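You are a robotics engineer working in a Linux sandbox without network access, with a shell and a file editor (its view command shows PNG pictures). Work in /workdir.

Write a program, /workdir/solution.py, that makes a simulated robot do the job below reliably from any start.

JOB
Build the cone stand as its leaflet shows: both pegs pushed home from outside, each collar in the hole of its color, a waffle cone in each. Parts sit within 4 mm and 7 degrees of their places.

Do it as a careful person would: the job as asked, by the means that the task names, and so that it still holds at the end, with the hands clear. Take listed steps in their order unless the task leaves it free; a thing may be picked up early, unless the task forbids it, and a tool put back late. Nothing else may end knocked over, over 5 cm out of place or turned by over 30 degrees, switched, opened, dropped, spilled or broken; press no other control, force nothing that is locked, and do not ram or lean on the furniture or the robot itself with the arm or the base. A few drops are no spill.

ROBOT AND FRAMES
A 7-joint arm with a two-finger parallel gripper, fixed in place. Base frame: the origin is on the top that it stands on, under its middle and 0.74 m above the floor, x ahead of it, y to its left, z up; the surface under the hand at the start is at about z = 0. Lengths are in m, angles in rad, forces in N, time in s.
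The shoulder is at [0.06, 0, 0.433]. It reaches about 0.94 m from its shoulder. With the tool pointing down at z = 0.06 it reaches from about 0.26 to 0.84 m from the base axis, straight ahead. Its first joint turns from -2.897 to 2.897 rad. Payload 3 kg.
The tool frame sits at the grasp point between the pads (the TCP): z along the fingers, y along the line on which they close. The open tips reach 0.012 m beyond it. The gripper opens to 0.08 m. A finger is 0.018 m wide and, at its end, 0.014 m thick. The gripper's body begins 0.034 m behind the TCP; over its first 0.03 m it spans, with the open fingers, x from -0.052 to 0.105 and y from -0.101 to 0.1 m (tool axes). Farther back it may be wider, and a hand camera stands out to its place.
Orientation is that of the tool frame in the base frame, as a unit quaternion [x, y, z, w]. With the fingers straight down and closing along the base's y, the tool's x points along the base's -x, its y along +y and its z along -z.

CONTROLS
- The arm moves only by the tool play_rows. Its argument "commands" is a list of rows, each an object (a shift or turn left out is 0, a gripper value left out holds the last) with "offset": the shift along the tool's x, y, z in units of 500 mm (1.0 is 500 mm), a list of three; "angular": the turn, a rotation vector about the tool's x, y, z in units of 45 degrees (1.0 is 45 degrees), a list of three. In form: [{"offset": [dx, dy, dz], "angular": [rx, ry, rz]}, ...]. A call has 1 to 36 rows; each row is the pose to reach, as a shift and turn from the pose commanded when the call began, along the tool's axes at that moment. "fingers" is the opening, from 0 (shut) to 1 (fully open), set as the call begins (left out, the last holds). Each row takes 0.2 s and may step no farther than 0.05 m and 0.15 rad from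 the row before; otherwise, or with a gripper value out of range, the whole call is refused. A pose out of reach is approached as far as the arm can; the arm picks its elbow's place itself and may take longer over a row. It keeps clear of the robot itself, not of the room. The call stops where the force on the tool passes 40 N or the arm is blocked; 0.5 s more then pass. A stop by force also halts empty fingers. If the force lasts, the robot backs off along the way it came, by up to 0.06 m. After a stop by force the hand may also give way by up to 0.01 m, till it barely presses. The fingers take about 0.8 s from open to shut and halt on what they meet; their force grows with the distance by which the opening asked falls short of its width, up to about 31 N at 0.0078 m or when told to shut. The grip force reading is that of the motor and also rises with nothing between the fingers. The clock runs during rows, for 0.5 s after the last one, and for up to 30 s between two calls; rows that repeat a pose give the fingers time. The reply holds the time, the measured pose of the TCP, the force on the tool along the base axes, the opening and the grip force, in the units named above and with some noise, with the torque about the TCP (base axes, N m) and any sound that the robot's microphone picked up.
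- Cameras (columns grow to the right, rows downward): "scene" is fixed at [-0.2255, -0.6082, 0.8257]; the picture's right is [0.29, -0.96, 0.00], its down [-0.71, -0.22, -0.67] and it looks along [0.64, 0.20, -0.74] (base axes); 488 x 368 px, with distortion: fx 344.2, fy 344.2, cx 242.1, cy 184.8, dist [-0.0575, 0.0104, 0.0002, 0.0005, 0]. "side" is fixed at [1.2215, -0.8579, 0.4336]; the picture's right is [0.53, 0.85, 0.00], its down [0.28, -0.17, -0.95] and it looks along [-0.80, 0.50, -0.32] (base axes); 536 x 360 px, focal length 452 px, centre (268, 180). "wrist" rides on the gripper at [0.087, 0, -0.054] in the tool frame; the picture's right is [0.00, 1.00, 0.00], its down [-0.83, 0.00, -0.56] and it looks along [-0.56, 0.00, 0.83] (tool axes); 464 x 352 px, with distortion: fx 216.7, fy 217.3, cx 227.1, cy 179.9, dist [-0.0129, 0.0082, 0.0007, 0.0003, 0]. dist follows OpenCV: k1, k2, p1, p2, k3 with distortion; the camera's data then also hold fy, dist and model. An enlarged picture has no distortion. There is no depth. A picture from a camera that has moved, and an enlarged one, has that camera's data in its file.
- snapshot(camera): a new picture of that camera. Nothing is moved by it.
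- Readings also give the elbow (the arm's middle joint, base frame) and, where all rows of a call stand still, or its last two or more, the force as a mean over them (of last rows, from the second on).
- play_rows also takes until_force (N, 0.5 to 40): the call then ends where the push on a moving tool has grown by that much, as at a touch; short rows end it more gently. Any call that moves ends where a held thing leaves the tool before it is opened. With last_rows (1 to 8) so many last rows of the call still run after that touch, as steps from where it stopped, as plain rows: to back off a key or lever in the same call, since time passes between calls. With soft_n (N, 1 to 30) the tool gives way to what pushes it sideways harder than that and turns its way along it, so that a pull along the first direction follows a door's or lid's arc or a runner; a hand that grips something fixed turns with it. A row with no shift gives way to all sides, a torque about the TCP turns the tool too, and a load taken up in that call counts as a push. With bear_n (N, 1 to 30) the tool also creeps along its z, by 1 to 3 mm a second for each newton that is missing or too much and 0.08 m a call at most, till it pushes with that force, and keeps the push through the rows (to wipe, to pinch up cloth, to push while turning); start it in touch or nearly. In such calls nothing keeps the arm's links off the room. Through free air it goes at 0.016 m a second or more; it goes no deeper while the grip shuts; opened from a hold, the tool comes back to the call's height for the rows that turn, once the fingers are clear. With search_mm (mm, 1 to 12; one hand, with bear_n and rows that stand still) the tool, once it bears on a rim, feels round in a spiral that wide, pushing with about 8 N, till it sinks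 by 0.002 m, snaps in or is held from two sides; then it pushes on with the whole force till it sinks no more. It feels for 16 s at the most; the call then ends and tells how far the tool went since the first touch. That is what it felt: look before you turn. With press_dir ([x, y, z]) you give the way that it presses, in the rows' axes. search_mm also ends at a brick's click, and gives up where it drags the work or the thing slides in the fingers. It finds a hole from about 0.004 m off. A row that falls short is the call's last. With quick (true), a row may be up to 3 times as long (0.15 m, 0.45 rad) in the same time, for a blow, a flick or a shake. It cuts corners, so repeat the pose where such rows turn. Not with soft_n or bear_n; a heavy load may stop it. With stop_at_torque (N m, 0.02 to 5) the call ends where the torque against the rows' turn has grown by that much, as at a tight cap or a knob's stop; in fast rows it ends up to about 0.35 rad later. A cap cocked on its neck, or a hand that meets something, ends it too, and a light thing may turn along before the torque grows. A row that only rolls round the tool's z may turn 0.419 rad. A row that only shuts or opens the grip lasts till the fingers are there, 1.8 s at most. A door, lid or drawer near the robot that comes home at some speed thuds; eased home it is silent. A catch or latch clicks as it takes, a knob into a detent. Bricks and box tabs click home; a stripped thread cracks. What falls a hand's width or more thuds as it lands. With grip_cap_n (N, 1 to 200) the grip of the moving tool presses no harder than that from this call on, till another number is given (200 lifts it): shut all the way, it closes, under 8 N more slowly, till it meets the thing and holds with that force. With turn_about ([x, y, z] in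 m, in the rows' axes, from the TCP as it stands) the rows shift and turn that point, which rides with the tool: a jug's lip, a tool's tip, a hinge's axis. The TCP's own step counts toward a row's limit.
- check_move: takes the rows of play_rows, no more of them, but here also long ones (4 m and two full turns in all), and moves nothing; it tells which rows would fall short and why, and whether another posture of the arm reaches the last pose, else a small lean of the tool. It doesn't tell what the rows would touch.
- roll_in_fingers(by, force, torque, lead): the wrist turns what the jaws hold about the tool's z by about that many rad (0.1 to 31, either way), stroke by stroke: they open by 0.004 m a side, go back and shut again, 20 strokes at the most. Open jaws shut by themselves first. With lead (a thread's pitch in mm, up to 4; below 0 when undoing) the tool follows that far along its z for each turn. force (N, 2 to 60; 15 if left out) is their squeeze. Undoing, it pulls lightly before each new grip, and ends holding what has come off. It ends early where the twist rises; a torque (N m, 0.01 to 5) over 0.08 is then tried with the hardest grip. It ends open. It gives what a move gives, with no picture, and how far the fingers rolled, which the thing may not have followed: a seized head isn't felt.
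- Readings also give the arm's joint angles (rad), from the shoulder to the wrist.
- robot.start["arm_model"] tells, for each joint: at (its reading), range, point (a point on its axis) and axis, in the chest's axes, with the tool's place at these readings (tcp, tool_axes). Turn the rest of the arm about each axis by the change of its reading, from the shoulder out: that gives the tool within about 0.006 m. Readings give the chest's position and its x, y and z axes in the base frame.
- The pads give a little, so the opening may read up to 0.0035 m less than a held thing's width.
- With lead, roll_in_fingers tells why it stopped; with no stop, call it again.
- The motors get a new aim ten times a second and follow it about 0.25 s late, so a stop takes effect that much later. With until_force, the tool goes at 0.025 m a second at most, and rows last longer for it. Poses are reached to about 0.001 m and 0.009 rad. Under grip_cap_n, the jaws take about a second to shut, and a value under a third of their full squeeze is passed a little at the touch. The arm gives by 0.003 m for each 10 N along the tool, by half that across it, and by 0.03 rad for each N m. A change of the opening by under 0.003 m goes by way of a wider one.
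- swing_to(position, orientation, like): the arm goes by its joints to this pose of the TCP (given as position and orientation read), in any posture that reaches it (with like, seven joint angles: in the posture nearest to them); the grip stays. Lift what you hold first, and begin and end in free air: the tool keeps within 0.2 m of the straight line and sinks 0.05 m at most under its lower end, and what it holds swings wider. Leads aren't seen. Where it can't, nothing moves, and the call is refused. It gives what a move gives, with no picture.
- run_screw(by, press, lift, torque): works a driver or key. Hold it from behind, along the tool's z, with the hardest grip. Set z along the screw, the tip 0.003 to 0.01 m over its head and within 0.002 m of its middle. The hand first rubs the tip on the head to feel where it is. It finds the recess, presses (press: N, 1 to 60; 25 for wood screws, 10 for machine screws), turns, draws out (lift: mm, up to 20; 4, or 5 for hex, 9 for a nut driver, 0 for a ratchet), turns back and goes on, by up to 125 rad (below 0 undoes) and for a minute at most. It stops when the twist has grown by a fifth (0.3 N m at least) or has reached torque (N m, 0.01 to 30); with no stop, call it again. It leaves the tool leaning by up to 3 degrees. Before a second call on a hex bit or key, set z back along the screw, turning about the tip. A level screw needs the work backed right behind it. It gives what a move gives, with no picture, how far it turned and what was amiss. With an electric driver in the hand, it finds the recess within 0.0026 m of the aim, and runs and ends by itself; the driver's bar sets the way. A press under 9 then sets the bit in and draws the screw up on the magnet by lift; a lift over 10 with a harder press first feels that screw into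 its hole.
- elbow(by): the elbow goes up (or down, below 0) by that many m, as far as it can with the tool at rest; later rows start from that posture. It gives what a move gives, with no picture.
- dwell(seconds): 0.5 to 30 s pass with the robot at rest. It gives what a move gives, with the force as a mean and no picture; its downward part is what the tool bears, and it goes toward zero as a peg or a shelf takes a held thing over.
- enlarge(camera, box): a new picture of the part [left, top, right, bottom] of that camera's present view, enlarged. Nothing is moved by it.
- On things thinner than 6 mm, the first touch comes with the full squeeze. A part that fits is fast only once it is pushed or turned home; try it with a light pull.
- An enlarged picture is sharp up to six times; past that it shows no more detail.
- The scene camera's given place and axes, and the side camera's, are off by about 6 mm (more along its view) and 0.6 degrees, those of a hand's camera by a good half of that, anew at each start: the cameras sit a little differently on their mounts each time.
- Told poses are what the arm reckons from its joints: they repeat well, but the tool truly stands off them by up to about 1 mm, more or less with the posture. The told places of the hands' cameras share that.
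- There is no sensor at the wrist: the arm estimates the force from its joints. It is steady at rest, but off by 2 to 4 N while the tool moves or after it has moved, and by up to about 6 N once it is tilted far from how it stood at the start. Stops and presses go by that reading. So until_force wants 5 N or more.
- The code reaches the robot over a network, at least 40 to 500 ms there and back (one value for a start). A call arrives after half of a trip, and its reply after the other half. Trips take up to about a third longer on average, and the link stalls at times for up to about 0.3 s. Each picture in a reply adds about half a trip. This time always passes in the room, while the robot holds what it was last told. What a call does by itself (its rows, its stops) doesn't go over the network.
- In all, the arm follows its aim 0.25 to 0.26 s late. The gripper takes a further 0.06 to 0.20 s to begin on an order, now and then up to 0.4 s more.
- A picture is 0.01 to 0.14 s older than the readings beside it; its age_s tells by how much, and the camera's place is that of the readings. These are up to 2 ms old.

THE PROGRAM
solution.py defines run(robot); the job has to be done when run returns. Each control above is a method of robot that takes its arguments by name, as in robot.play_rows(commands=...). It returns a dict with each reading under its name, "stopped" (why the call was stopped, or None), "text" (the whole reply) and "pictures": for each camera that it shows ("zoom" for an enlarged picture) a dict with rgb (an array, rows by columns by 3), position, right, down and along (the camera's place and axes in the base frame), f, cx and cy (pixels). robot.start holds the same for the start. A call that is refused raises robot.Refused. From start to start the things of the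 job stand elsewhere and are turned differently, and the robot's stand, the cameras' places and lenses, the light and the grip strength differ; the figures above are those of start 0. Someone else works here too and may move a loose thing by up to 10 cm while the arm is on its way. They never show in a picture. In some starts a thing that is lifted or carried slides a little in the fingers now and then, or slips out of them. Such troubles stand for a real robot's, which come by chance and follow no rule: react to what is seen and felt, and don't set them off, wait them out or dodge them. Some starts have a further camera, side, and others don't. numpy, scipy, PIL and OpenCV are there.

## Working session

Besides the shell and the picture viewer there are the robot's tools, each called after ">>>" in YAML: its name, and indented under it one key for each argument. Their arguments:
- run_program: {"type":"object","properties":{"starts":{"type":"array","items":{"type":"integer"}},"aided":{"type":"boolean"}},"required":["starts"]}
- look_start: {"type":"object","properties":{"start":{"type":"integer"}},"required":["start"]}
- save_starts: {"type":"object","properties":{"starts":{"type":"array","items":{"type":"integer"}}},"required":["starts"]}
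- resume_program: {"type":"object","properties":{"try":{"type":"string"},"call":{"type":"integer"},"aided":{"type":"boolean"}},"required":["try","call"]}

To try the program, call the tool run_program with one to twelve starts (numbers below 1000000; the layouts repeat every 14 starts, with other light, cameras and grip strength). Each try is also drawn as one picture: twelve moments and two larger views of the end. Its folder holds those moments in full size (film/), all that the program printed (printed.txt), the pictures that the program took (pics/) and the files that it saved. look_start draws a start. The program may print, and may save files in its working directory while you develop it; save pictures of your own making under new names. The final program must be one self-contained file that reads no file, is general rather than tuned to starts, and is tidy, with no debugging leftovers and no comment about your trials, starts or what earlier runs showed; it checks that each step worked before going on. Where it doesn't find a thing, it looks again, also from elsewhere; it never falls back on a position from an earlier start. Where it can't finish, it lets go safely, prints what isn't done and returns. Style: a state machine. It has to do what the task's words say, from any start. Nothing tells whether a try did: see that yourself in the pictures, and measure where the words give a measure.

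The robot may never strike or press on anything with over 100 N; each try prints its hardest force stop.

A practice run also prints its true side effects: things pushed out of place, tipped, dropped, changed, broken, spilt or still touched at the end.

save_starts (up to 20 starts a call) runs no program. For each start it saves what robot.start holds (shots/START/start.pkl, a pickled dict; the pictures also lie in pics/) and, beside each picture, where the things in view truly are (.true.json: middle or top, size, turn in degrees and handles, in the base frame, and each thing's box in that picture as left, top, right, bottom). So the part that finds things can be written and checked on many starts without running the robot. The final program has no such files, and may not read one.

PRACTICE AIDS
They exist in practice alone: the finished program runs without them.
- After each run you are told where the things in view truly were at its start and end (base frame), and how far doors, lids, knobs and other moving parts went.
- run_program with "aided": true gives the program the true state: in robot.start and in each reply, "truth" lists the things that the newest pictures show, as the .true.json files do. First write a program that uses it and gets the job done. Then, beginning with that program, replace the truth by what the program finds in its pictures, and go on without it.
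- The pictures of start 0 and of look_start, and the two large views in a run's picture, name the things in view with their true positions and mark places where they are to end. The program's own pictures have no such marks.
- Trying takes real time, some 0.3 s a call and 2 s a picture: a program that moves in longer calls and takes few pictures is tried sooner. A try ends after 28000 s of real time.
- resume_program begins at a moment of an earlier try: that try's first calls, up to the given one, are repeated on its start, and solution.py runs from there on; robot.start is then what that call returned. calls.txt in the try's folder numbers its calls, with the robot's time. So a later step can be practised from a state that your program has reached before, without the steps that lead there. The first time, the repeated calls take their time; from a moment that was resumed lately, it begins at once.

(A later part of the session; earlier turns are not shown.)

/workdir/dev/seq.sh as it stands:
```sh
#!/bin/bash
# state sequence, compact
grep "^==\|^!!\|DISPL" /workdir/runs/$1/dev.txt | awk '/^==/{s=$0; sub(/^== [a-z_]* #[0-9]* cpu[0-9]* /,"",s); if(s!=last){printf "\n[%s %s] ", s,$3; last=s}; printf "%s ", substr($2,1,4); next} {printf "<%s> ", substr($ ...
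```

>>> run_program:
  starts: [45,46,47,48,49,50,51,52]
  aided: true

```text
start 45: the program ran to its end; ended at 1325 s after 491 calls; force stops 0; side effects: none; picture: runs/033_start45/film.png
truly, at the start (base frame, m): slate foot middle [0.461, -0.31, 0.012], turned 6.0 degrees; drip dish middle [0.093, -0.315, 0.021], turned 2.0 degrees; upright middle [0.051, -0.226, 0.076], turned 2.0 degrees; locking peg middle [0.059, -0.476, 0.019], turned 2.0 degrees; drip dish middle [0.095, -0.4, 0.021], turned 2.0 degrees; upright middle [0.106, -0.224, 0.076], turned 2.0 degrees; locking peg middle [0.126, -0.474, 0.019], turned -178.0 degrees; cone rack middle [0.219, -0.332, 0.022], turned 92.0 degrees; cone collar middle [0.706, -0.462, 0.019], turned 0.0 degrees; waffle cone middle [0.8, -0.462, 0.07], turned 0.0 degrees; cone collar middle [0.706, -0.378, 0.019], turned 0.0 degrees; waffle cone middle [0.8, -0.378, 0.07], turned 0.0 degrees; cone collar middle [0.707, -0.294, 0.019], turned 0.0 degrees; waffle cone middle [0.801, -0.294, 0.07], turned 0.0 degrees; cone collar middle [0.708, -0.21, 0.019], turned 0.0 degrees; waffle cone middle [0.802, -0.21, 0.07], turned 0.0 degrees
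truly, at the end (base frame, m): slate foot middle [0.462, -0.309, 0.012], turned 6.0 degrees; drip dish middle [0.401, -0.315, 0.027], turned 6.0 degrees; upright middle [0.601, -0.295, 0.071], turned 6.0 degrees; locking peg middle [0.603, -0.295, 0.123], turned -174.0 degrees; drip dish middle [0.523, -0.303, 0.027], turned -174.0 degrees; upright middle [0.323, -0.324, 0.071], turned 6.0 degrees; locking peg middle [0.32, -0.324, 0.123], turned 6.0 degrees; cone rack middle [0.462, -0.31, 0.11], turned 6.0 degrees; cone collar middle [0.43, -0.313, 0.115], turned -27.0 degrees; waffle cone middle [0.555, -0.301, 0.103], turned 105.0 degrees; cone collar middle [0.555, -0.301, 0.115], turned -1.0 degrees; waffle cone middle [0.43, -0.313, 0.103], turned 104.0 degrees; cone collar middle [0.369, -0.32, 0.115], turned -42.0 degrees; waffle cone middle [0.369, -0.32, 0.103], turned 105.0 degrees; cone collar middle [0.493, -0.307, 0.115], turned 126.0 degrees; waffle cone middle [0.493, -0.307, 0.103], turned -168.0 degrees
The cone stand is built.
cpu 234 calls 491 pics 155

start 46: the program ran to its end; ended at 1065 s after 415 calls; force stops 1, the hardest at 40 N; side effects: none; picture: runs/033_start46/film.png
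truly, at the start (base frame, m): slate foot middle [0.408, -0.298, 0.012], turned 11.0 degrees; drip dish middle [0.047, -0.303, 0.021], turned 0.0 degrees; upright middle [0.007, -0.213, 0.076], turned 0.0 degrees; locking peg middle [0.008, -0.463, 0.019], turned 0.0 degrees; drip dish middle [0.046, -0.388, 0.021], turned 0.0 degrees; upright middle [0.062, -0.213, 0.076], turned 0.0 degrees; locking peg middle [0.074, -0.463, 0.019], turned 180.0 degrees; cone rack middle [0.172, -0.324, 0.022], turned 90.0 degrees; cone collar middle [0.654, -0.467, 0.019], turned 0.0 degrees; waffle cone middle [0.748, -0.467, 0.07], turned 0.0 degrees; cone collar middle [0.654, -0.383, 0.019], turned 0.0 degrees; waffle cone middle [0.748, -0.383, 0.07], turned 0.0 degrees; cone collar middle [0.654, -0.299, 0.019], turned 0.0 degrees; waffle cone middle [0.748, -0.299, 0.07], turned 0.0 degrees; cone collar middle [0.654, -0.215, 0.019], turned 0.0 degrees; waffle cone middle [0.748, -0.215, 0.07], turned 0.0 degrees
truly, at the end (base frame, m): slate foot middle [0.408, -0.298, 0.012], turned 11.0 degrees; drip dish middle [0.348, -0.308, 0.027], turned 11.0 degrees; upright middle [0.546, -0.271, 0.071], turned 11.0 degrees; locking peg middle [0.553, -0.27, 0.123], turned -170.0 degrees; drip dish middle [0.467, -0.285, 0.027], turned -169.0 degrees; upright middle [0.271, -0.325, 0.071], turned 11.0 degrees; locking peg middle [0.264, -0.326, 0.123], turned 15.0 degrees; cone rack middle [0.409, -0.299, 0.11], turned 11.0 degrees; cone collar middle [0.379, -0.309, 0.119], turned -3.0 degrees; waffle cone middle [0.748, -0.467, 0.07], turned 0.0 degrees; cone collar middle [0.5, -0.28, 0.115], turned 11.0 degrees; waffle cone middle [0.379, -0.312, 0.107], turned 30.0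 degrees; cone collar middle [0.317, -0.316, 0.115], turned -36.0 degrees; waffle cone middle [0.317, -0.316, 0.103], turned 110.0 degrees; cone collar middle [0.439, -0.293, 0.115], turned 123.0 degrees; waffle cone middle [0.748, -0.215, 0.07], turned 0.0 degrees
Not done: pink collar, cone in the pink collar, cone in the black collar, cone in the blue collar
cpu 215 calls 415 pics 132

start 47: the program ran to its end; ended at 1197 s after 480 calls; force stops 0; side effects: none; picture: runs/033_start47/film.png
truly, at the start (base frame, m): slate foot middle [0.449, -0.309, 0.012], turned -6.0 degrees; drip dish middle [0.097, -0.322, 0.021], turned 0.0 degrees; upright middle [0.057, -0.232, 0.076], turned 0.0 degrees; locking peg middle [0.059, -0.482, 0.019], turned 0.0 degrees; drip dish middle [0.097, -0.407, 0.021], turned 0.0 degrees; upright middle [0.112, -0.232, 0.076], turned 0.0 degrees; locking peg middle [0.125, -0.482, 0.019], turned 180.0 degrees; cone rack middle [0.222, -0.343, 0.022], turned 90.0 degrees; cone collar middle [0.704, -0.467, 0.019], turned 0.0 degrees; waffle cone middle [0.798, -0.467, 0.07], turned 0.0 degrees; cone collar middle [0.704, -0.383, 0.019], turned 0.0 degrees; waffle cone middle [0.798, -0.383, 0.07], turned 0.0 degrees; cone collar middle [0.704, -0.299, 0.019], turned 0.0 degrees; waffle cone middle [0.798, -0.299, 0.07], turned 0.0 degrees; cone collar middle [0.704, -0.215, 0.019], turned 0.0 degrees; waffle cone middle [0.798, -0.215, 0.07], turned 0.0 degrees
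truly, at the end (base frame, m): slate foot middle [0.449, -0.309, 0.012], turned -6.0 degrees; drip dish middle [0.387, -0.303, 0.027], turned 174.0 degrees; upright middle [0.588, -0.324, 0.071], turned -6.0 degrees; locking peg middle [0.59, -0.324, 0.123], turned 174.0 degrees; drip dish middle [0.511, -0.316, 0.027], turned 174.0 degrees; upright middle [0.31, -0.294, 0.071], turned -6.0 degrees; locking peg middle [0.307, -0.294, 0.123], turned -6.0 degrees; cone rack middle [0.449, -0.309, 0.11], turned -6.0 degrees; cone collar middle [0.418, -0.305, 0.115], turned -12.0 degrees; waffle cone middle [0.541, -0.318, 0.103], turned 92.0 degrees; cone collar middle [0.541, -0.319, 0.115], turned 1.0 degrees; waffle cone middle [0.418, -0.305, 0.103], turned 104.0 degrees; cone collar middle [0.357, -0.299, 0.115], turned 21.0 degrees; waffle cone middle [0.357, -0.299, 0.103], turned 107.0 degrees; cone collar middle [0.48, -0.313, 0.115], turned 120.0 degrees; waffle cone middle [0.48, -0.313, 0.103], turned -179.0 degrees
The cone stand is built.
cpu 243 calls 480 pics 154

start 48: the program ran to its end; ended at 3545 s after 936 calls; force stops 0; side effects: none; picture: runs/033_start48/film.png
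truly, at the start (base frame, m): slate foot middle [0.448, -0.294, 0.012], turned -1.0 degrees; drip dish middle [0.097, -0.322, 0.021], turned 0.0 degrees; upright middle [0.057, -0.232, 0.076], turned 0.0 degrees; locking peg middle [0.059, -0.482, 0.019], turned 0.0 degrees; drip dish middle [0.097, -0.407, 0.021], turned 0.0 degrees; upright middle [0.112, -0.232, 0.076], turned 0.0 degrees; locking peg middle [0.125, -0.482, 0.019], turned 180.0 degrees; cone rack middle [0.222, -0.343, 0.022], turned 90.0 degrees; cone collar middle [0.704, -0.467, 0.019], turned 0.0 degrees; waffle cone middle [0.798, -0.467, 0.07], turned 0.0 degrees; cone collar middle [0.704, -0.383, 0.019], turned 0.0 degrees; waffle cone middle [0.798, -0.383, 0.07], turned 0.0 degrees; cone collar middle [0.704, -0.299, 0.019], turned 0.0 degrees; waffle cone middle [0.798, -0.299, 0.07], turned 0.0 degrees; cone collar middle [0.704, -0.215, 0.019], turned 0.0 degrees; waffle cone middle [0.798, -0.215, 0.07], turned 0.0 degrees
truly, at the end (base frame, m): slate foot middle [0.448, -0.294, 0.012], turned -1.0 degrees; drip dish middle [0.509, -0.295, 0.027], turned -180.0 degrees; upright middle [0.309, -0.293, 0.071], turned -1.0 degrees; locking peg middle [0.307, -0.294, 0.123], turned -1.0 degrees; drip dish middle [0.385, -0.294, 0.027], turned -1.0 degrees; upright middle [0.588, -0.295, 0.071], turned -1.0 degrees; locking peg middle [0.591, -0.295, 0.123], turned 179.0 degrees; cone rack middle [0.448, -0.294, 0.11], turned 180.0 degrees; cone collar middle [0.479, -0.294, 0.115], turned 144.0 degrees; waffle cone middle [0.798, -0.467, 0.07], turned 0.0 degrees; cone collar middle [0.705, -0.383, 0.019], turned 0.0 degrees; waffle cone middle [0.799, -0.383, 0.07], turned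 0.0 degrees; cone collar middle [0.541, -0.295, 0.115], turned -16.0 degrees; waffle cone middle [0.799, -0.299, 0.07], turned 0.0 degrees; cone collar middle [0.705, -0.215, 0.019], turned 0.0 degrees; waffle cone middle [0.799, -0.215, 0.07], turned 0.0 degrees
as the tool got)
align: the way is not free (stopped in row 10: the force on the tool changed by as much as was asked; the commanded pose now lies on the row's line, as far along as the tool got)
align: the way is not free (stopped in row 10: the force on the tool changed by as much as was asked; the commanded pose now lies on the row's line, as far along as the tool got)
pick: the way is not free (stopped in row 14: the force on the tool changed by as much as was asked; the commanded pose now lies on the row's line, as far along as the tool got)
pick: the way is not free (stopped in row 13: the force on the tool changed by as much as was asked; the commanded pose now lies on the row's line, as far along as the tool got)
pick: the way is not free (stopped in row 14: the force on the tool changed by as much as was asked; the commanded pose now lies on the row's line, as far along as the tool got)
pick: the way is not free (stopped in row 13: the force on the tool changed by as much as was asked; the commanded pose now lies on the row's line, as far along as the tool got)
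pick: the way is not free (stopped in row 14: the force on the tool changed by as much as was asked; the commanded pose now lies on the row's line, as far along as the tool got)
pick: the way is not free (stopped in row 14: the force on the tool changed by as much as was asked; the commanded pose now lies on the row's line, as far along as the tool got)
pick: the way is not free (stopped in row 14: the force on the tool changed by as much as was asked; the commanded pose now lies on the row's line, as far along as the tool got)
pick: the way is not free (stopped in row 13: the force on the tool changed by as much as was asked; the commanded pose now lies on the row's line, as far along as the tool got)
pick: the way is not free (stopped in row 13: the force on the tool changed by as much as was asked; the commanded pose now lies on the row's line, as far along as the tool got)
pick: the way is not free (stopped in row 14: the force on the tool changed by as much as was asked; the commanded pose now lies on the row's line, as far along as the tool got)
pick: the way is not free (stopped in row 13: the force on the tool changed by as much as was asked; the commanded pose now lies on the row's line, as far along as the tool got)
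Not done: black collar, blue collar, cone in the purple collar, cone in the pink collar, cone in the black collar, cone in the blue collar
cpu 1579 calls 936 pics 329

start 49: the program ran to its end; ended at 1250 s after 492 calls; force stops 0; side effects: none; picture: runs/033_start49/film.png
truly, at the start (base frame, m): slate foot middle [0.465, -0.334, 0.012], turned 3.0 degrees; drip dish middle [0.1, -0.304, 0.021], turned -5.0 degrees; upright middle [0.068, -0.21, 0.076], turned -5.0 degrees; locking peg middle [0.048, -0.46, 0.019], turned -5.0 degrees; drip dish middle [0.093, -0.388, 0.021], turned -5.0 degrees; upright middle [0.122, -0.215, 0.076], turned -5.0 degrees; locking peg middle [0.114, -0.465, 0.019], turned 175.0 degrees; cone rack middle [0.223, -0.335, 0.022], turned 85.0 degrees; cone collar middle [0.704, -0.467, 0.019], turned 0.0 degrees; waffle cone middle [0.798, -0.467, 0.07], turned 0.0 degrees; cone collar middle [0.704, -0.383, 0.019], turned 0.0 degrees; waffle cone middle [0.798, -0.383, 0.07], turned 0.0 degrees; cone collar middle [0.704, -0.299, 0.019], turned 0.0 degrees; waffle cone middle [0.798, -0.299, 0.07], turned 0.0 degrees; cone collar middle [0.704, -0.215, 0.019], turned 0.0 degrees; waffle cone middle [0.798, -0.215, 0.07], turned 0.0 degrees
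truly, at the end (base frame, m): slate foot middle [0.46, -0.333, 0.012], turned 4.0 degrees; drip dish middle [0.398, -0.337, 0.027], turned 4.0 degrees; upright middle [0.6, -0.324, 0.071], turned 4.0 degrees; locking peg middle [0.602, -0.324, 0.123], turned -176.0 degrees; drip dish middle [0.521, -0.328, 0.027], turned -176.0 degrees; upright middle [0.321, -0.343, 0.071], turned 4.0 degrees; locking peg middle [0.318, -0.343, 0.123], turned 4.0 degrees; cone rack middle [0.461, -0.334, 0.11], turned 4.0 degrees; cone collar middle [0.429, -0.337, 0.115], turned -18.0 degrees; waffle cone middle [0.553, -0.328, 0.103], turned 117.0 degrees; cone collar middle [0.553, -0.328, 0.115], turned -6.0 degrees; waffle cone middle [0.367, -0.34, 0.103], turned 119.0 degrees; cone collar middle [0.367, -0.34, 0.115], turned 25.0 degrees; waffle cone middle [0.429, -0.337, 0.103], turned 132.0 degrees; cone collar middle [0.492, -0.332, 0.115], turned 116.0 degrees; waffle cone middle [0.492, -0.332, 0.103], turned -150.0 degrees
The cone stand is built.
cpu 232 calls 492 pics 152

start 50: the program ran to its end; ended at 1314 s after 541 calls; force stops 0; side effects: none; picture: runs/033_start50/film.png
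truly, at the start (base frame, m): slate foot middle [0.446, -0.307, 0.012], turned -3.0 degrees; drip dish middle [0.097, -0.322, 0.021], turned 0.0 degrees; upright middle [0.057, -0.232, 0.076], turned 0.0 degrees; locking peg middle [0.059, -0.482, 0.019], turned 0.0 degrees; drip dish middle [0.097, -0.407, 0.021], turned 0.0 degrees; upright middle [0.112, -0.232, 0.076], turned 0.0 degrees; locking peg middle [0.125, -0.482, 0.019], turned 180.0 degrees; cone rack middle [0.222, -0.343, 0.022], turned 90.0 degrees; cone collar middle [0.704, -0.467, 0.019], turned 0.0 degrees; waffle cone middle [0.798, -0.467, 0.07], turned 0.0 degrees; cone collar middle [0.704, -0.383, 0.019], turned 0.0 degrees; waffle cone middle [0.798, -0.383, 0.07], turned 0.0 degrees; cone collar middle [0.704, -0.299, 0.019], turned 0.0 degrees; waffle cone middle [0.798, -0.299, 0.07], turned 0.0 degrees; cone collar middle [0.704, -0.215, 0.019], turned 0.0 degrees; waffle cone middle [0.798, -0.215, 0.07], turned 0.0 degrees
truly, at the end (base frame, m): slate foot middle [0.443, -0.307, 0.012], turned -2.0 degrees; drip dish middle [0.381, -0.303, 0.027], turned 178.0 degrees; upright middle [0.583, -0.312, 0.071], turned -2.0 degrees; locking peg middle [0.585, -0.312, 0.123], turned 178.0 degrees; drip dish middle [0.504, -0.309, 0.027], turned 178.0 degrees; upright middle [0.303, -0.3, 0.071], turned -2.0 degrees; locking peg middle [0.301, -0.301, 0.123], turned -2.0 degrees; cone rack middle [0.442, -0.306, 0.11], turned -2.0 degrees; cone collar middle [0.411, -0.305, 0.115], turned -9.0 degrees; waffle cone middle [0.536, -0.31, 0.103], turned 102.0 degrees; cone collar middle [0.536, -0.31, 0.115], turned 3.0 degrees; waffle cone middle [0.411, -0.305, 0.103], turned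 95.0 degrees; cone collar middle [0.35, -0.302, 0.115], turned 27.0 degrees; waffle cone middle [0.35, -0.302, 0.103], turned 125.0 degrees; cone collar middle [0.474, -0.307, 0.115], turned 110.0 degrees; waffle cone middle [0.474, -0.307, 0.103], turned -175.0 degrees
The cone stand is built.
cpu 241 calls 541 pics 174

start 51: the program ran to its end; ended at 343 s after 167 calls; force stops 0; side effects: none; picture: runs/033_start51/film.png
truly, at the start (base frame, m): slate foot middle [0.467, -0.324, 0.012], turned -5.0 degrees; drip dish middle [0.093, -0.315, 0.021], turned 0.0 degrees; upright middle [0.053, -0.225, 0.076], turned 0.0 degrees; locking peg middle [0.055, -0.475, 0.019], turned 0.0 degrees; drip dish middle [0.093, -0.4, 0.021], turned 0.0 degrees; upright middle [0.108, -0.225, 0.076], turned 0.0 degrees; locking peg middle [0.122, -0.475, 0.019], turned -180.0 degrees; cone rack middle [0.218, -0.335, 0.022], turned 90.0 degrees; cone collar middle [0.704, -0.467, 0.019], turned 0.0 degrees; waffle cone middle [0.798, -0.467, 0.07], turned 0.0 degrees; cone collar middle [0.704, -0.383, 0.019], turned 0.0 degrees; waffle cone middle [0.798, -0.383, 0.07], turned 0.0 degrees; cone collar middle [0.704, -0.299, 0.019], turned 0.0 degrees; waffle cone middle [0.798, -0.299, 0.07], turned 0.0 degrees; cone collar middle [0.704, -0.215, 0.019], turned 0.0 degrees; waffle cone middle [0.798, -0.215, 0.07], turned 0.0 degrees
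truly, at the end (base frame, m): slate foot middle [0.467, -0.324, 0.012], turned -5.0 degrees; drip dish middle [0.077, -0.289, 0.021], turned 1.0 degrees; upright middle [0.053, -0.225, 0.076], turned 0.0 degrees; locking peg middle [0.055, -0.475, 0.019], turned 0.0 degrees; drip dish middle [0.406, -0.319, 0.027], turned 175.0 degrees; upright middle [0.108, -0.225, 0.076], turned 0.0 degrees; locking peg middle [0.122, -0.475, 0.019], turned -180.0 degrees; cone rack middle [0.218, -0.335, 0.022], turned 90.0 degrees; cone collar middle [0.704, -0.467, 0.019], turned 0.0 degrees; waffle cone middle [0.798, -0.467, 0.07], turned 0.0 degrees; cone collar middle [0.704, -0.383, 0.019], turned 0.0 degrees; waffle cone middle [0.798, -0.383, 0.07], turned 0.0 degrees; cone collar middle [0.704, -0.299, 0.019], turned 0.0 degrees; waffle cone middle [0.798, -0.299, 0.07], turned 0.0 degrees; cone collar middle [0.704, -0.215, 0.019], turned 0.0 degrees; waffle cone middle [0.798, -0.215, 0.07], turned 0.0 degrees
m was stopped (stopped in row 1: the arm was blocked (arm near the robot's body); the commanded pose is now the measured one)
recover: the arm was stopped (stopped in row 1: the arm was blocked (arm near the robot's body); the commanded pose is now the measured one)
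recover: the arm was stopped (stopped in row 1: the arm was blocked (arm near the robot's body); the commanded pose is now the measured one)
recover: the arm was stopped (stopped in row 1: the arm was blocked (arm near the robot's body); the commanded pose is now the measured one)
recover: the arm was stopped (stopped in row 1: the arm was blocked (arm near the robot's body); the commanded pose is now the measured one)
recover: the arm was stopped (stopped in row 1: the arm was blocked (arm near the robot's body); the commanded pose is now the measured one)
recover: the arm was stopped (stopped in row 1: the arm was blocked (arm near the robot's body); the commanded pose is now the measured one)
recover: the arm was stopped (stopped in row 1: the arm was blocked (arm near the robot's body); the commanded pose is now the measured one)
recover: the arm was stopped (stopped in row 1: the arm was blocked (arm near the robot's body); the commanded pose is now the measured one)
recover: the arm was stopped (stopped in row 1: the arm was blocked (arm near the robot's body); the commanded pose is now the measured one)
recover: the arm was stopped (stopped in row 1: the arm was blocked (arm near the robot's body); the commanded pose is now the measured one)
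recover: the arm was stopped (stopped in row 1: the arm was blocked (arm near the robot's body); the commanded pose is now the measured one)
recover: the arm was stopped (stopped in row 1: the arm was blocked (arm near the robot's body); the commanded pose is now the measured one)
recover: the arm was stopped (stopped in row 1: the arm was blocked (arm near the robot's body); the commanded pose is now the measured one)
recover: the arm was stopped (stopped in row 1: the arm was blocked (arm near the robot's body); the commanded pose is now the measured one)
finish: the arm was stopped (stopped in row 1: the arm was blocked (arm near the robot's body); the commanded pose is now the measured one)
Not done: right dish, left upright, right upright, rack, left peg, right peg, purple collar, pink collar, black collar, blue collar, cone in the purple collar, cone in the pink collar, cone in the black collar, cone in the blue collar
cpu 63 calls 167 pics 29

start 52: the program ran to its end; ended at 2937 s after 843 calls; force stops 0; side effects: none; picture: runs/033_start52/film.png
truly, at the start (base frame, m): slate foot middle [0.408, -0.335, 0.012], turned -5.0 degrees; drip dish middle [0.047, -0.322, 0.021], turned 0.0 degrees; upright middle [0.007, -0.232, 0.076], turned 0.0 degrees; locking peg middle [0.009, -0.482, 0.019], turned 0.0 degrees; drip dish middle [0.047, -0.407, 0.021], turned 0.0 degrees; upright middle [0.062, -0.232, 0.076], turned 0.0 degrees; locking peg middle [0.075, -0.482, 0.019], turned 180.0 degrees; cone rack middle [0.172, -0.343, 0.022], turned 90.0 degrees; cone collar middle [0.654, -0.467, 0.019], turned 0.0 degrees; waffle cone middle [0.748, -0.467, 0.07], turned 0.0 degrees; cone collar middle [0.654, -0.383, 0.019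], turned 0.0 degrees; waffle cone middle [0.748, -0.383, 0.07], turned 0.0 degrees; cone collar middle [0.654, -0.299, 0.019], turned 0.0 degrees; waffle cone middle [0.748, -0.299, 0.07], turned 0.0 degrees; cone collar middle [0.654, -0.215, 0.019], turned 0.0 degrees; waffle cone middle [0.748, -0.215, 0.07], turned 0.0 degrees
truly, at the end (base frame, m): slate foot middle [0.408, -0.335, 0.012], turned -5.0 degrees; drip dish middle [0.469, -0.34, 0.027], turned 175.0 degrees; upright middle [0.269, -0.325, 0.071], turned -5.0 degrees; locking peg middle [0.267, -0.325, 0.123], turned -5.0 degrees; drip dish middle [0.346, -0.33, 0.027], turned -5.0 degrees; upright middle [0.547, -0.347, 0.071], turned -5.0 degrees; locking peg middle [0.551, -0.348, 0.123], turned 175.0 degrees; cone rack middle [0.408, -0.336, 0.11], turned 175.0 degrees; cone collar middle [0.439, -0.338, 0.115], turned 95.0 degrees; waffle cone middle [0.748, -0.467, 0.07], turned 0.0 degrees; cone collar middle [0.654, -0.383, 0.019], turned 0.0 degrees; waffle cone middle [0.748, -0.383, 0.07], turned 0.0 degrees; cone collar middle [0.5, -0.344, 0.115], turned 27.0 degrees; waffle cone middle [0.748, -0.299, 0.07], turned 0.0 degrees; cone collar middle [0.654, -0.215, 0.019], turned 0.0 degrees; waffle cone middle [0.748, -0.215, 0.07], turned 0.0 degrees
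the tool got)
align: the way is not free (stopped in row 11: the force on the tool changed by as much as was asked; the commanded pose now lies on the row's line, as far along as the tool got)
align: the way is not free (stopped in row 10: the force on the tool changed by as much as was asked; the commanded pose now lies on the row's line, as far along as the tool got)
align: the way is not free (stopped in row 11: the force on the tool changed by as much as was asked; the commanded pose now lies on the row's line, as far along as the tool got)
align: the way is not free (stopped in row 11: the force on the tool changed by as much as was asked; the commanded pose now lies on the row's line, as far along as the tool got)
align: the way is not free (stopped in row 10: the force on the tool changed by as much as was asked; the commanded pose now lies on the row's line, as far along as the tool got)
pick: the way is not free (stopped in row 13: the force on the tool changed by as much as was asked; the commanded pose now lies on the row's line, as far along as the tool got)
pick: the way is not free (stopped in row 13: the force on the tool changed by as much as was asked; the commanded pose now lies on the row's line, as far along as the tool got)
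pick: the way is not free (stopped in row 13: the force on the tool changed by as much as was asked; the commanded pose now lies on the row's line, as far along as the tool got)
pick: the way is not free (stopped in row 13: the force on the tool changed by as much as was asked; the commanded pose now lies on the row's line, as far along as the tool got)
pick: the way is not free (stopped in row 12: the force on the tool changed by as much as was asked; the commanded pose now lies on the row's line, as far along as the tool got)
pick: the way is not free (stopped in row 13: the force on the tool changed by as much as was asked; the commanded pose now lies on the row's line, as far along as the tool got)
pick: the way is not free (stopped in row 13: the force on the tool changed by as much as was asked; the commanded pose now lies on the row's line, as far along as the tool got)
pick: the way is not free (stopped in row 13: the force on the tool changed by as much as was asked; the commanded pose now lies on the row's line, as far along as the tool got)
Not done: black collar, blue collar, cone in the purple collar, cone in the pink collar, cone in the black collar, cone in the blue collar
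cpu 1392 calls 843 pics 303
```

```bash
cd /workdir; grep -v "^   #" runs/033_start48/dev.txt | head -50 | cut -c1-170; echo; grep -v "^   #" runs/033_start52/dev.txt | head -30 | cut -c1-170
```

```text
== search #0 cpu0 
   pic 1 #2 f216
     found foot [ 445.  -300.3   12.1] sup 0.91 col 0.82 seen 0.60 ERR [-3.  -6.3  0.1] yaw 0.7 tilt 0.0/0
     missing []
== search #2 cpu2 
== calibrate #2 cpu2 
   pic 2 #4 f299
   pic 3 #7 f298
   pic 4 #9 f289
   pic 5 #11 f310
   mount [1.8 0.2 3.7] [-4.   6.2  1.3] drift [ 0.7 -1.3 -0.3] seat [ 86.7  -0.  -54.1] sup 0.91 col 0.82 seen 0.65 ERR [-0.3 -0.6  0.6] yaw 0.9 tilt 0.1/0
== search #11 cpu3 
   pic 6 #13 f246
   pic 7 #15 f255
     found ctray [ 752.2 -338.7   17.1] sup 0.87 col 0.66 seen 0.57 
     missing ['ptray']
== search #15 cpu15 
   pic 8 #18 f268
   pic 9 #20 f234
     found ptray [ 142.7 -346.5   17.5] sup 0.69 col 0.46 seen 0.52 
     found ctray [ 752.2 -338.7   17.1] sup 0.87 col 0.66 seen 0.57 
     missing []
== search #20 cpu19 
== calibrate #20 cpu19 
   pic 10 #22 f222
   pic 11 #24 f216
   pic 12 #28 f222
   pic 13 #30 f222
   mount [1.5 0.6 4.4] [-3.6  7.2  1.4] drift [ 0.7 -1.3  0.1] seat [ 86.6  -0.  -53.7] sup 0.92 col 0.88 seen 0.64 ERR [-0.2 -0.4 -0.1] yaw 0.9 tilt 0.1/0
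== search #30 cpu20 
   pic 14 #32 f275
   pic 15 #36 f270
     ctray True sup 0.59 col 0.62 seen 0.55 d [ 0.2 -7.7 -0.2] 0.1 
     found purple [ 704.  -300.9   19.1] sup 0.89 col 0.86 seen 0.56 ERR [-0.6 -0.7  0. ] yaw 0.6 tilt 0.0/0
     found pink [ 705.2 -469.3   19.1] sup 0.81 col 0.74 seen 0.55 ERR [ 0.6 -1.  -0. ] yaw 5.9 tilt 0.0/0
     found black [ 703.7 -217.    19.2] sup 0.87 col 0.61 seen 0.54 ERR [-1.  -0.8  0.1] yaw -5.9 tilt 0.0/0
     found blue [ 704.6 -385.1   19.1] sup 0.83 col 0.80 seen 0.54 ERR [-0.1 -0.8 -0. ] yaw -0.0 tilt 0.0/0
     found cone [ 799.5 -468.    70.2] sup 0.80 col 0.78 seen 0.84 ERR [0.9 0.2 0.1] yaw -0.7 tilt 179.9/0
     found cone [ 797.7 -216.5   70.1] sup 0.84 col 0.81 seen 0.68 ERR [-0.9 -0.2  0. ] yaw -4.1 tilt 180.0/0
     found cone [ 798.8 -384.3   70. ] sup 0.85 col 0.85 seen 0.85 ERR [ 0.2  0.  -0.1] yaw -15.4 tilt 180.0/0
     found cone [ 798.3 -300.3   70. ] sup 0.90 col 0.84 seen 0.55 ERR [-0.3 -0.  -0.1] yaw -1.9 tilt 180.0/0
     missing []
== search #36 cpu25 
   pic 16 #39 f258
   pic 17 #41 f274
     ftray False sup 0.69 col 0.46 seen 0.52 d [0. 0. 0.] 0.0 
     found dish [  97.5 -323.9   20.8] sup 0.69 col 0.94 seen 0.65 ERR [-0.2 -0.6 -0.3] yaw 0.2 tilt 0.0/0
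     found dish [  98.1 -408.7   20.8] sup 0.63 col 0.60 seen 0.74 ERR [ 0.4 -0.4 -0.3] yaw 0.3 tilt 0.0/0
     found upright [ 111.5 -233.7   75.7] sup 0.67 col 0.87 seen 0.46 ERR [-1.1 -0.4 -0.4] yaw 0.4 tilt 0.1/0
     found upright [  56.6 -234.1   75.8] sup 0.65 col 0.87 seen 0.62 ERR [-1.1 -0.8 -0.3] yaw 1.2 tilt 0.0/0

== search #0 cpu0 
   pic 1 #2 f216
     found foot [ 410.4 -338.8   12.2] sup 0.96 col 0.90 seen 0.49 ERR [ 2.4 -3.8  0.2] yaw 0.6 tilt 0.0/0
     missing []
== search #2 cpu2 
== calibrate #2 cpu2 
   pic 2 #4 f288
   pic 3 #7 f290
   pic 4 #10 f289
   pic 5 #12 f290
   mount [ 0.6 -2.6  2.5] [-3.2  5.3  1. ] drift [ 1.2 -0.2 -0. ] seat [ 86.8   0.  -53.9] sup 0.80 col 0.93 seen 0.65 ERR [ 1.  -0.8  0.5] yaw 0.7 tilt 0.1/0
== search #12 cpu3 
   pic 6 #15 f245
   pic 7 #17 f255
     found ctray [ 704.8 -337.2   17.3] sup 0.81 col 0.64 seen 0.57 
     missing ['ptray']
== search #17 cpu15 
   pic 8 #21 f232
   pic 9 #23 f237
     hint ptray [  92.9 -339.9   17.4] 
     found ctray [ 704.8 -337.2   17.3] sup 0.81 col 0.64 seen 0.57 
     missing ['ptray']
== search #23 cpu21 
   pic 10 #27 f246
   pic 11 #29 f254
     found ctray [ 704.8 -337.2   17.3] sup 0.81 col 0.64 seen 0.57 
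     missing ['ptray']
== search #29 cpu26 
   pic 12 #32 f247
   pic 13 #34 f253
```

```bash
cd /workdir && dev/seq.sh 033_start51 | cut -c1-500; grep -m1 -B45 -A12 "TROUBLE" runs/033_start51/dev.txt | cut -c1-230
```

```text
sear sear cali sear sear sear cali sear sear sear choo 
[left dish #45] plan insp pick <!! TROUBLE the way is not free (stopped in row 13: the force> reco sear sear choo plan insp pick lift carr alig inse rele chec choo 
[right dish #87] plan insp <!! TROUBLE the arm was stopped (stopped in row 22: the arm w> reco <!! TROUBLE the arm was stopped (stopped in row 2: the arm wa> reco <!! TROUBLE the arm was stopped (stopped in row 2: the arm wa> reco <!! TROUBLE the arm was stopped (stopped in row 2: the arm wa> reco <!! TROUBLE the arm was stopped (stopped in row 2: the arm wa> reco <!! TROUBLE the arm was stopped (stopped in row 2: the arm wa> reco <!! TROUBLE the arm was stopped (stopped in row 2: the arm wa> re
   #40 t107 19 finge=1.00 [ 157.  -336.5  281.6] F [ 1.9 -0.4 -0.5] w80.1 q357 -0.3 -0.4 0.8 -0.6  
   #41 t108 2  [ 157.3 -335.2  279.8] F [ 1.8 -0.8  1. ] w80.1 q357 -0.3 -0.4 0.8 -0.6  
   pic 16 #42 f265
   #43 t112 17 finge=1.00 [ 128.6 -386.8  273.8] F [ 1.7  0.6 -1. ] w80.1 q357 -0.7 -0.2 0.6 -2.6  
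   #44 t113 elbow by=0.30 [ 128.5 -386.8  273.8] F [ 1.5  0.6 -0.6] w80.1 q357 -0.7 -0.2 0.6 -2.6  out of reach, approached as far as the arm can: row 1
   pic 17 #45 f260
     ftray True sup 0.56 col 0.48 seen 0.58 d [-1.  -0.1 -0. ] 0.1 
     found dish [  94.2 -314.8   21.3] sup 0.71 col 0.80 seen 0.68 ERR [0.2 1.2 0.3] yaw 1.0 tilt 0.0/0
     found dish [  94.4 -398.3   21.1] sup 0.60 col 0.74 seen 0.67 ERR [0.4 2.7 0.2] yaw 0.6 tilt 0.0/0
     found upright [  53.5 -225.4   76.1] sup 0.70 col 0.84 seen 0.55 ERR [-0.6  0.5  0.1] yaw 0.8 tilt 0.0/0
     found upright [ 108.7 -225.    76.1] sup 0.70 col 0.90 seen 0.44 ERR [-0.4  1.   0.2] yaw 0.1 tilt 0.1/0
     found rack [ 219.4 -335.    22.5] sup 0.82 col 0.49 seen 0.78 ERR [0.4 1.  0.5] yaw 0.4 tilt 0.0/0
     found peg [ 123.9 -475.2   19.3] sup 0.66 col 0.84 seen 0.36 ERR [0.8 0.7 0.3] yaw -0.3 tilt 0.0/0
     found peg [  56.8 -475.8   19.3] sup 0.58 col 0.50 seen 0.28 ERR [0.8 0.1 0.3] yaw 1.5 tilt 0.0/0
     missing []
== search #45 cpu41 
== choose #45 cpu41 
== plan #45 cpu41 left dish
   plan dish  w3 [ 148.8 -313.8   33.5] tilt 0 cam 91 [ 351.4 -316.3   39.2] tilt -0 cam -94
== inspect #45 cpu42 left dish
   #46 t132 27 finge=0.21 [ 148.3 -313.   177.4] F [ 1.2 -1.2 -1.1] w17.2 q357 -1.3 0.7 0.3 -0.2  
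   #47 t133 elbow by=0.30 [ 148.3 -313.1  177.4] F [ 2.9 -0.7 -0.2] w17.2 q357 -1.3 0.4 0.2 -0.0  out of reach, approached as far as the arm can: row 1
   pic 18 #48 f237
     ftray True sup 0.81 col 0.72 seen 0.18 d [0.1 0.1 0.2] 0.1 
     dish True sup 0.73 col 0.58 seen 0.73 d [ 0.  -1.3  0.1] 0.4 ERR [ 0.2 -0.1  0.4] yaw 0.6 tilt 0.0/0
     dish True sup 0.81 col 0.43 seen 0.72 d [ 0.4 -2.2  0.1] 0.0 ERR [0.7 0.5 0.2] yaw 0.5 tilt 0.0/0
     upright True sup 0.79 col 0.95 seen 0.13 d [-0.6 -0.4 -0. ] 0.1 ERR [-1.1  0.1  0.1] yaw 0.7 tilt 0.0/0
     upright True sup 0.80 col 0.91 seen 0.23 d [-0.5 -0.6  0. ] 0.0 ERR [-0.9  0.4  0.2] yaw 0.1 tilt 0.1/0
     rack True sup 0.85 col 0.50 seen 0.65 d [ 0.1 -0.5  0.1] 0.1 ERR [0.5 0.5 0.6] yaw 0.3 tilt 0.0/0
     peg True sup 0.71 col 0.44 seen 0.57 d [ 0.  -0.4  0. ] 0.0 ERR [0.8 0.3 0.4] yaw -0.3 tilt 0.0/0
     peg True sup 0.59 col 0.45 seen 0.72 d [-0.4 -0.3  0. ] 0.1 ERR [ 0.4 -0.1  0.4] yaw 1.4 tilt 0.0/0
== pick #48 cpu43 left dish
   #49 t139 19 until=10 [ 147.4 -314.4   93.2] F [ 3.1 -0.4 -0.2] w17.2 q357 -0.3 1.5 0.1 -0.9  
   pic 19 #50 f216
     ftray None sup 0.81 col 0.72 seen 0.18 d [0. 0. 0.] 0.0 
     dish True sup 0.72 col 0.67 seen 0.65 d [-0.3 -0.5  0. ] 0.1 ERR [-0.1 -0.6  0.4] yaw 0.5 tilt 0.0/0
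     dish True sup 0.65 col 0.62 seen 0.48 d [-0.4 -1.5  0.1] 0.1 ERR [ 0.3 -1.   0.3] yaw 0.4 tilt 0.0/0
     upright None sup 0.00 col 0.00 seen 0.00 d [0. 0. 0.] 0.0 ERR [-1.1  0.1  0.1] yaw 0.7 tilt 0.0/0
     upright None sup 0.80 col 0.91 seen 0.23 d [0. 0. 0.] 0.0 ERR [-0.9  0.4  0.2] yaw 0.1 tilt 0.1/0
     rack True sup 0.92 col 0.62 seen 0.48 d [-0.4  0.1  0.5] 0.0 ERR [0.1 0.6 1.1] yaw 0.3 tilt 0.0/0
     peg True sup 0.88 col 0.53 seen 0.31 d [-0.2  0.1 -0. ] 0.0 ERR [0.6 0.4 0.3] yaw -0.3 tilt 0.0/0
     peg None sup 0.00 col 0.00 seen 0.00 d [0. 0. 0.] 0.0 ERR [ 0.4 -0.1  0.4] yaw 1.4 tilt 0.0/0
   pic 20 #51 f402
     dish True sup 0.75 col 0.67 seen 0.65 d [-0.4 -0.1  0.1] 0.1 ERR [-0.5 -0.8  0.5] yaw 0.4 tilt 0.1/0
   #52 t144 14 until=10 [ 146.9 -315.4   44.1] F [ 3.1 -0.1  3.9] w17.2 q357 -0.3 1.8 0.2 -1.2 STOP stopped in row 13: the force on the tool changed by as much as was asked; the commanded pose now lies on the row's line, as far al
!! TROUBLE the way is not free (stopped in row 13: the force on the tool changed by as much as was asked; the commanded pose now lies on the row's line, as far along as the tool got)
== recover #52 cpu44 left dish
   #53 t145 4  [ 146.8 -315.4   44.2] F [3.2 0.2 2.4] w17.2 q357 -0.3 1.8 0.2 -1.2  
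   #54 t149 11  [ 147.  -315.5  219.7] F [ 1.6 -0.8 -1.8] w17.2 q357 -1.6 1.2 0.8 -0.6  
== search #54 cpu44 left dish
   #55 t155 19 finge=1.00 [ 148.3 -334.   288.1] F [ 1.   0.9 -0.8] w80.1 q357 -1.8 0.4 1.0 -1.2  
   #56 t156 elbow by=0.30 [ 148.1 -334.2  288.1] F [ 2.2 -0.2  0.3] w80.1 q357 -2.3 -0.1 0.9 -0.8  out of reach, approached as far as the arm can: row 1
     TRUTH drip dish [  77. -289.   21.] yaw 1.0 tilt 0
   pic 21 #57 f251
   #58 t161 19 finge=1.00 [  79.1 -386.9  285. ] F [2.5 0.6 0.2] w80.1 q357 -2.5 0.3 0.7 -3.1  
   #59 t162 elbow by=0.30 [  79.1 -386.8  284.9] F [2.3 0.7 0.6] w80.1 q357 -2.5 0.3 0.7 -3.1  out of reach, approached as far as the arm can: row 1
   pic 22 #60 f236
     ftray True sup 0.71 col 0.69 seen 0.44 d [ 0.1  0.1 -0.1] 0.1 
```

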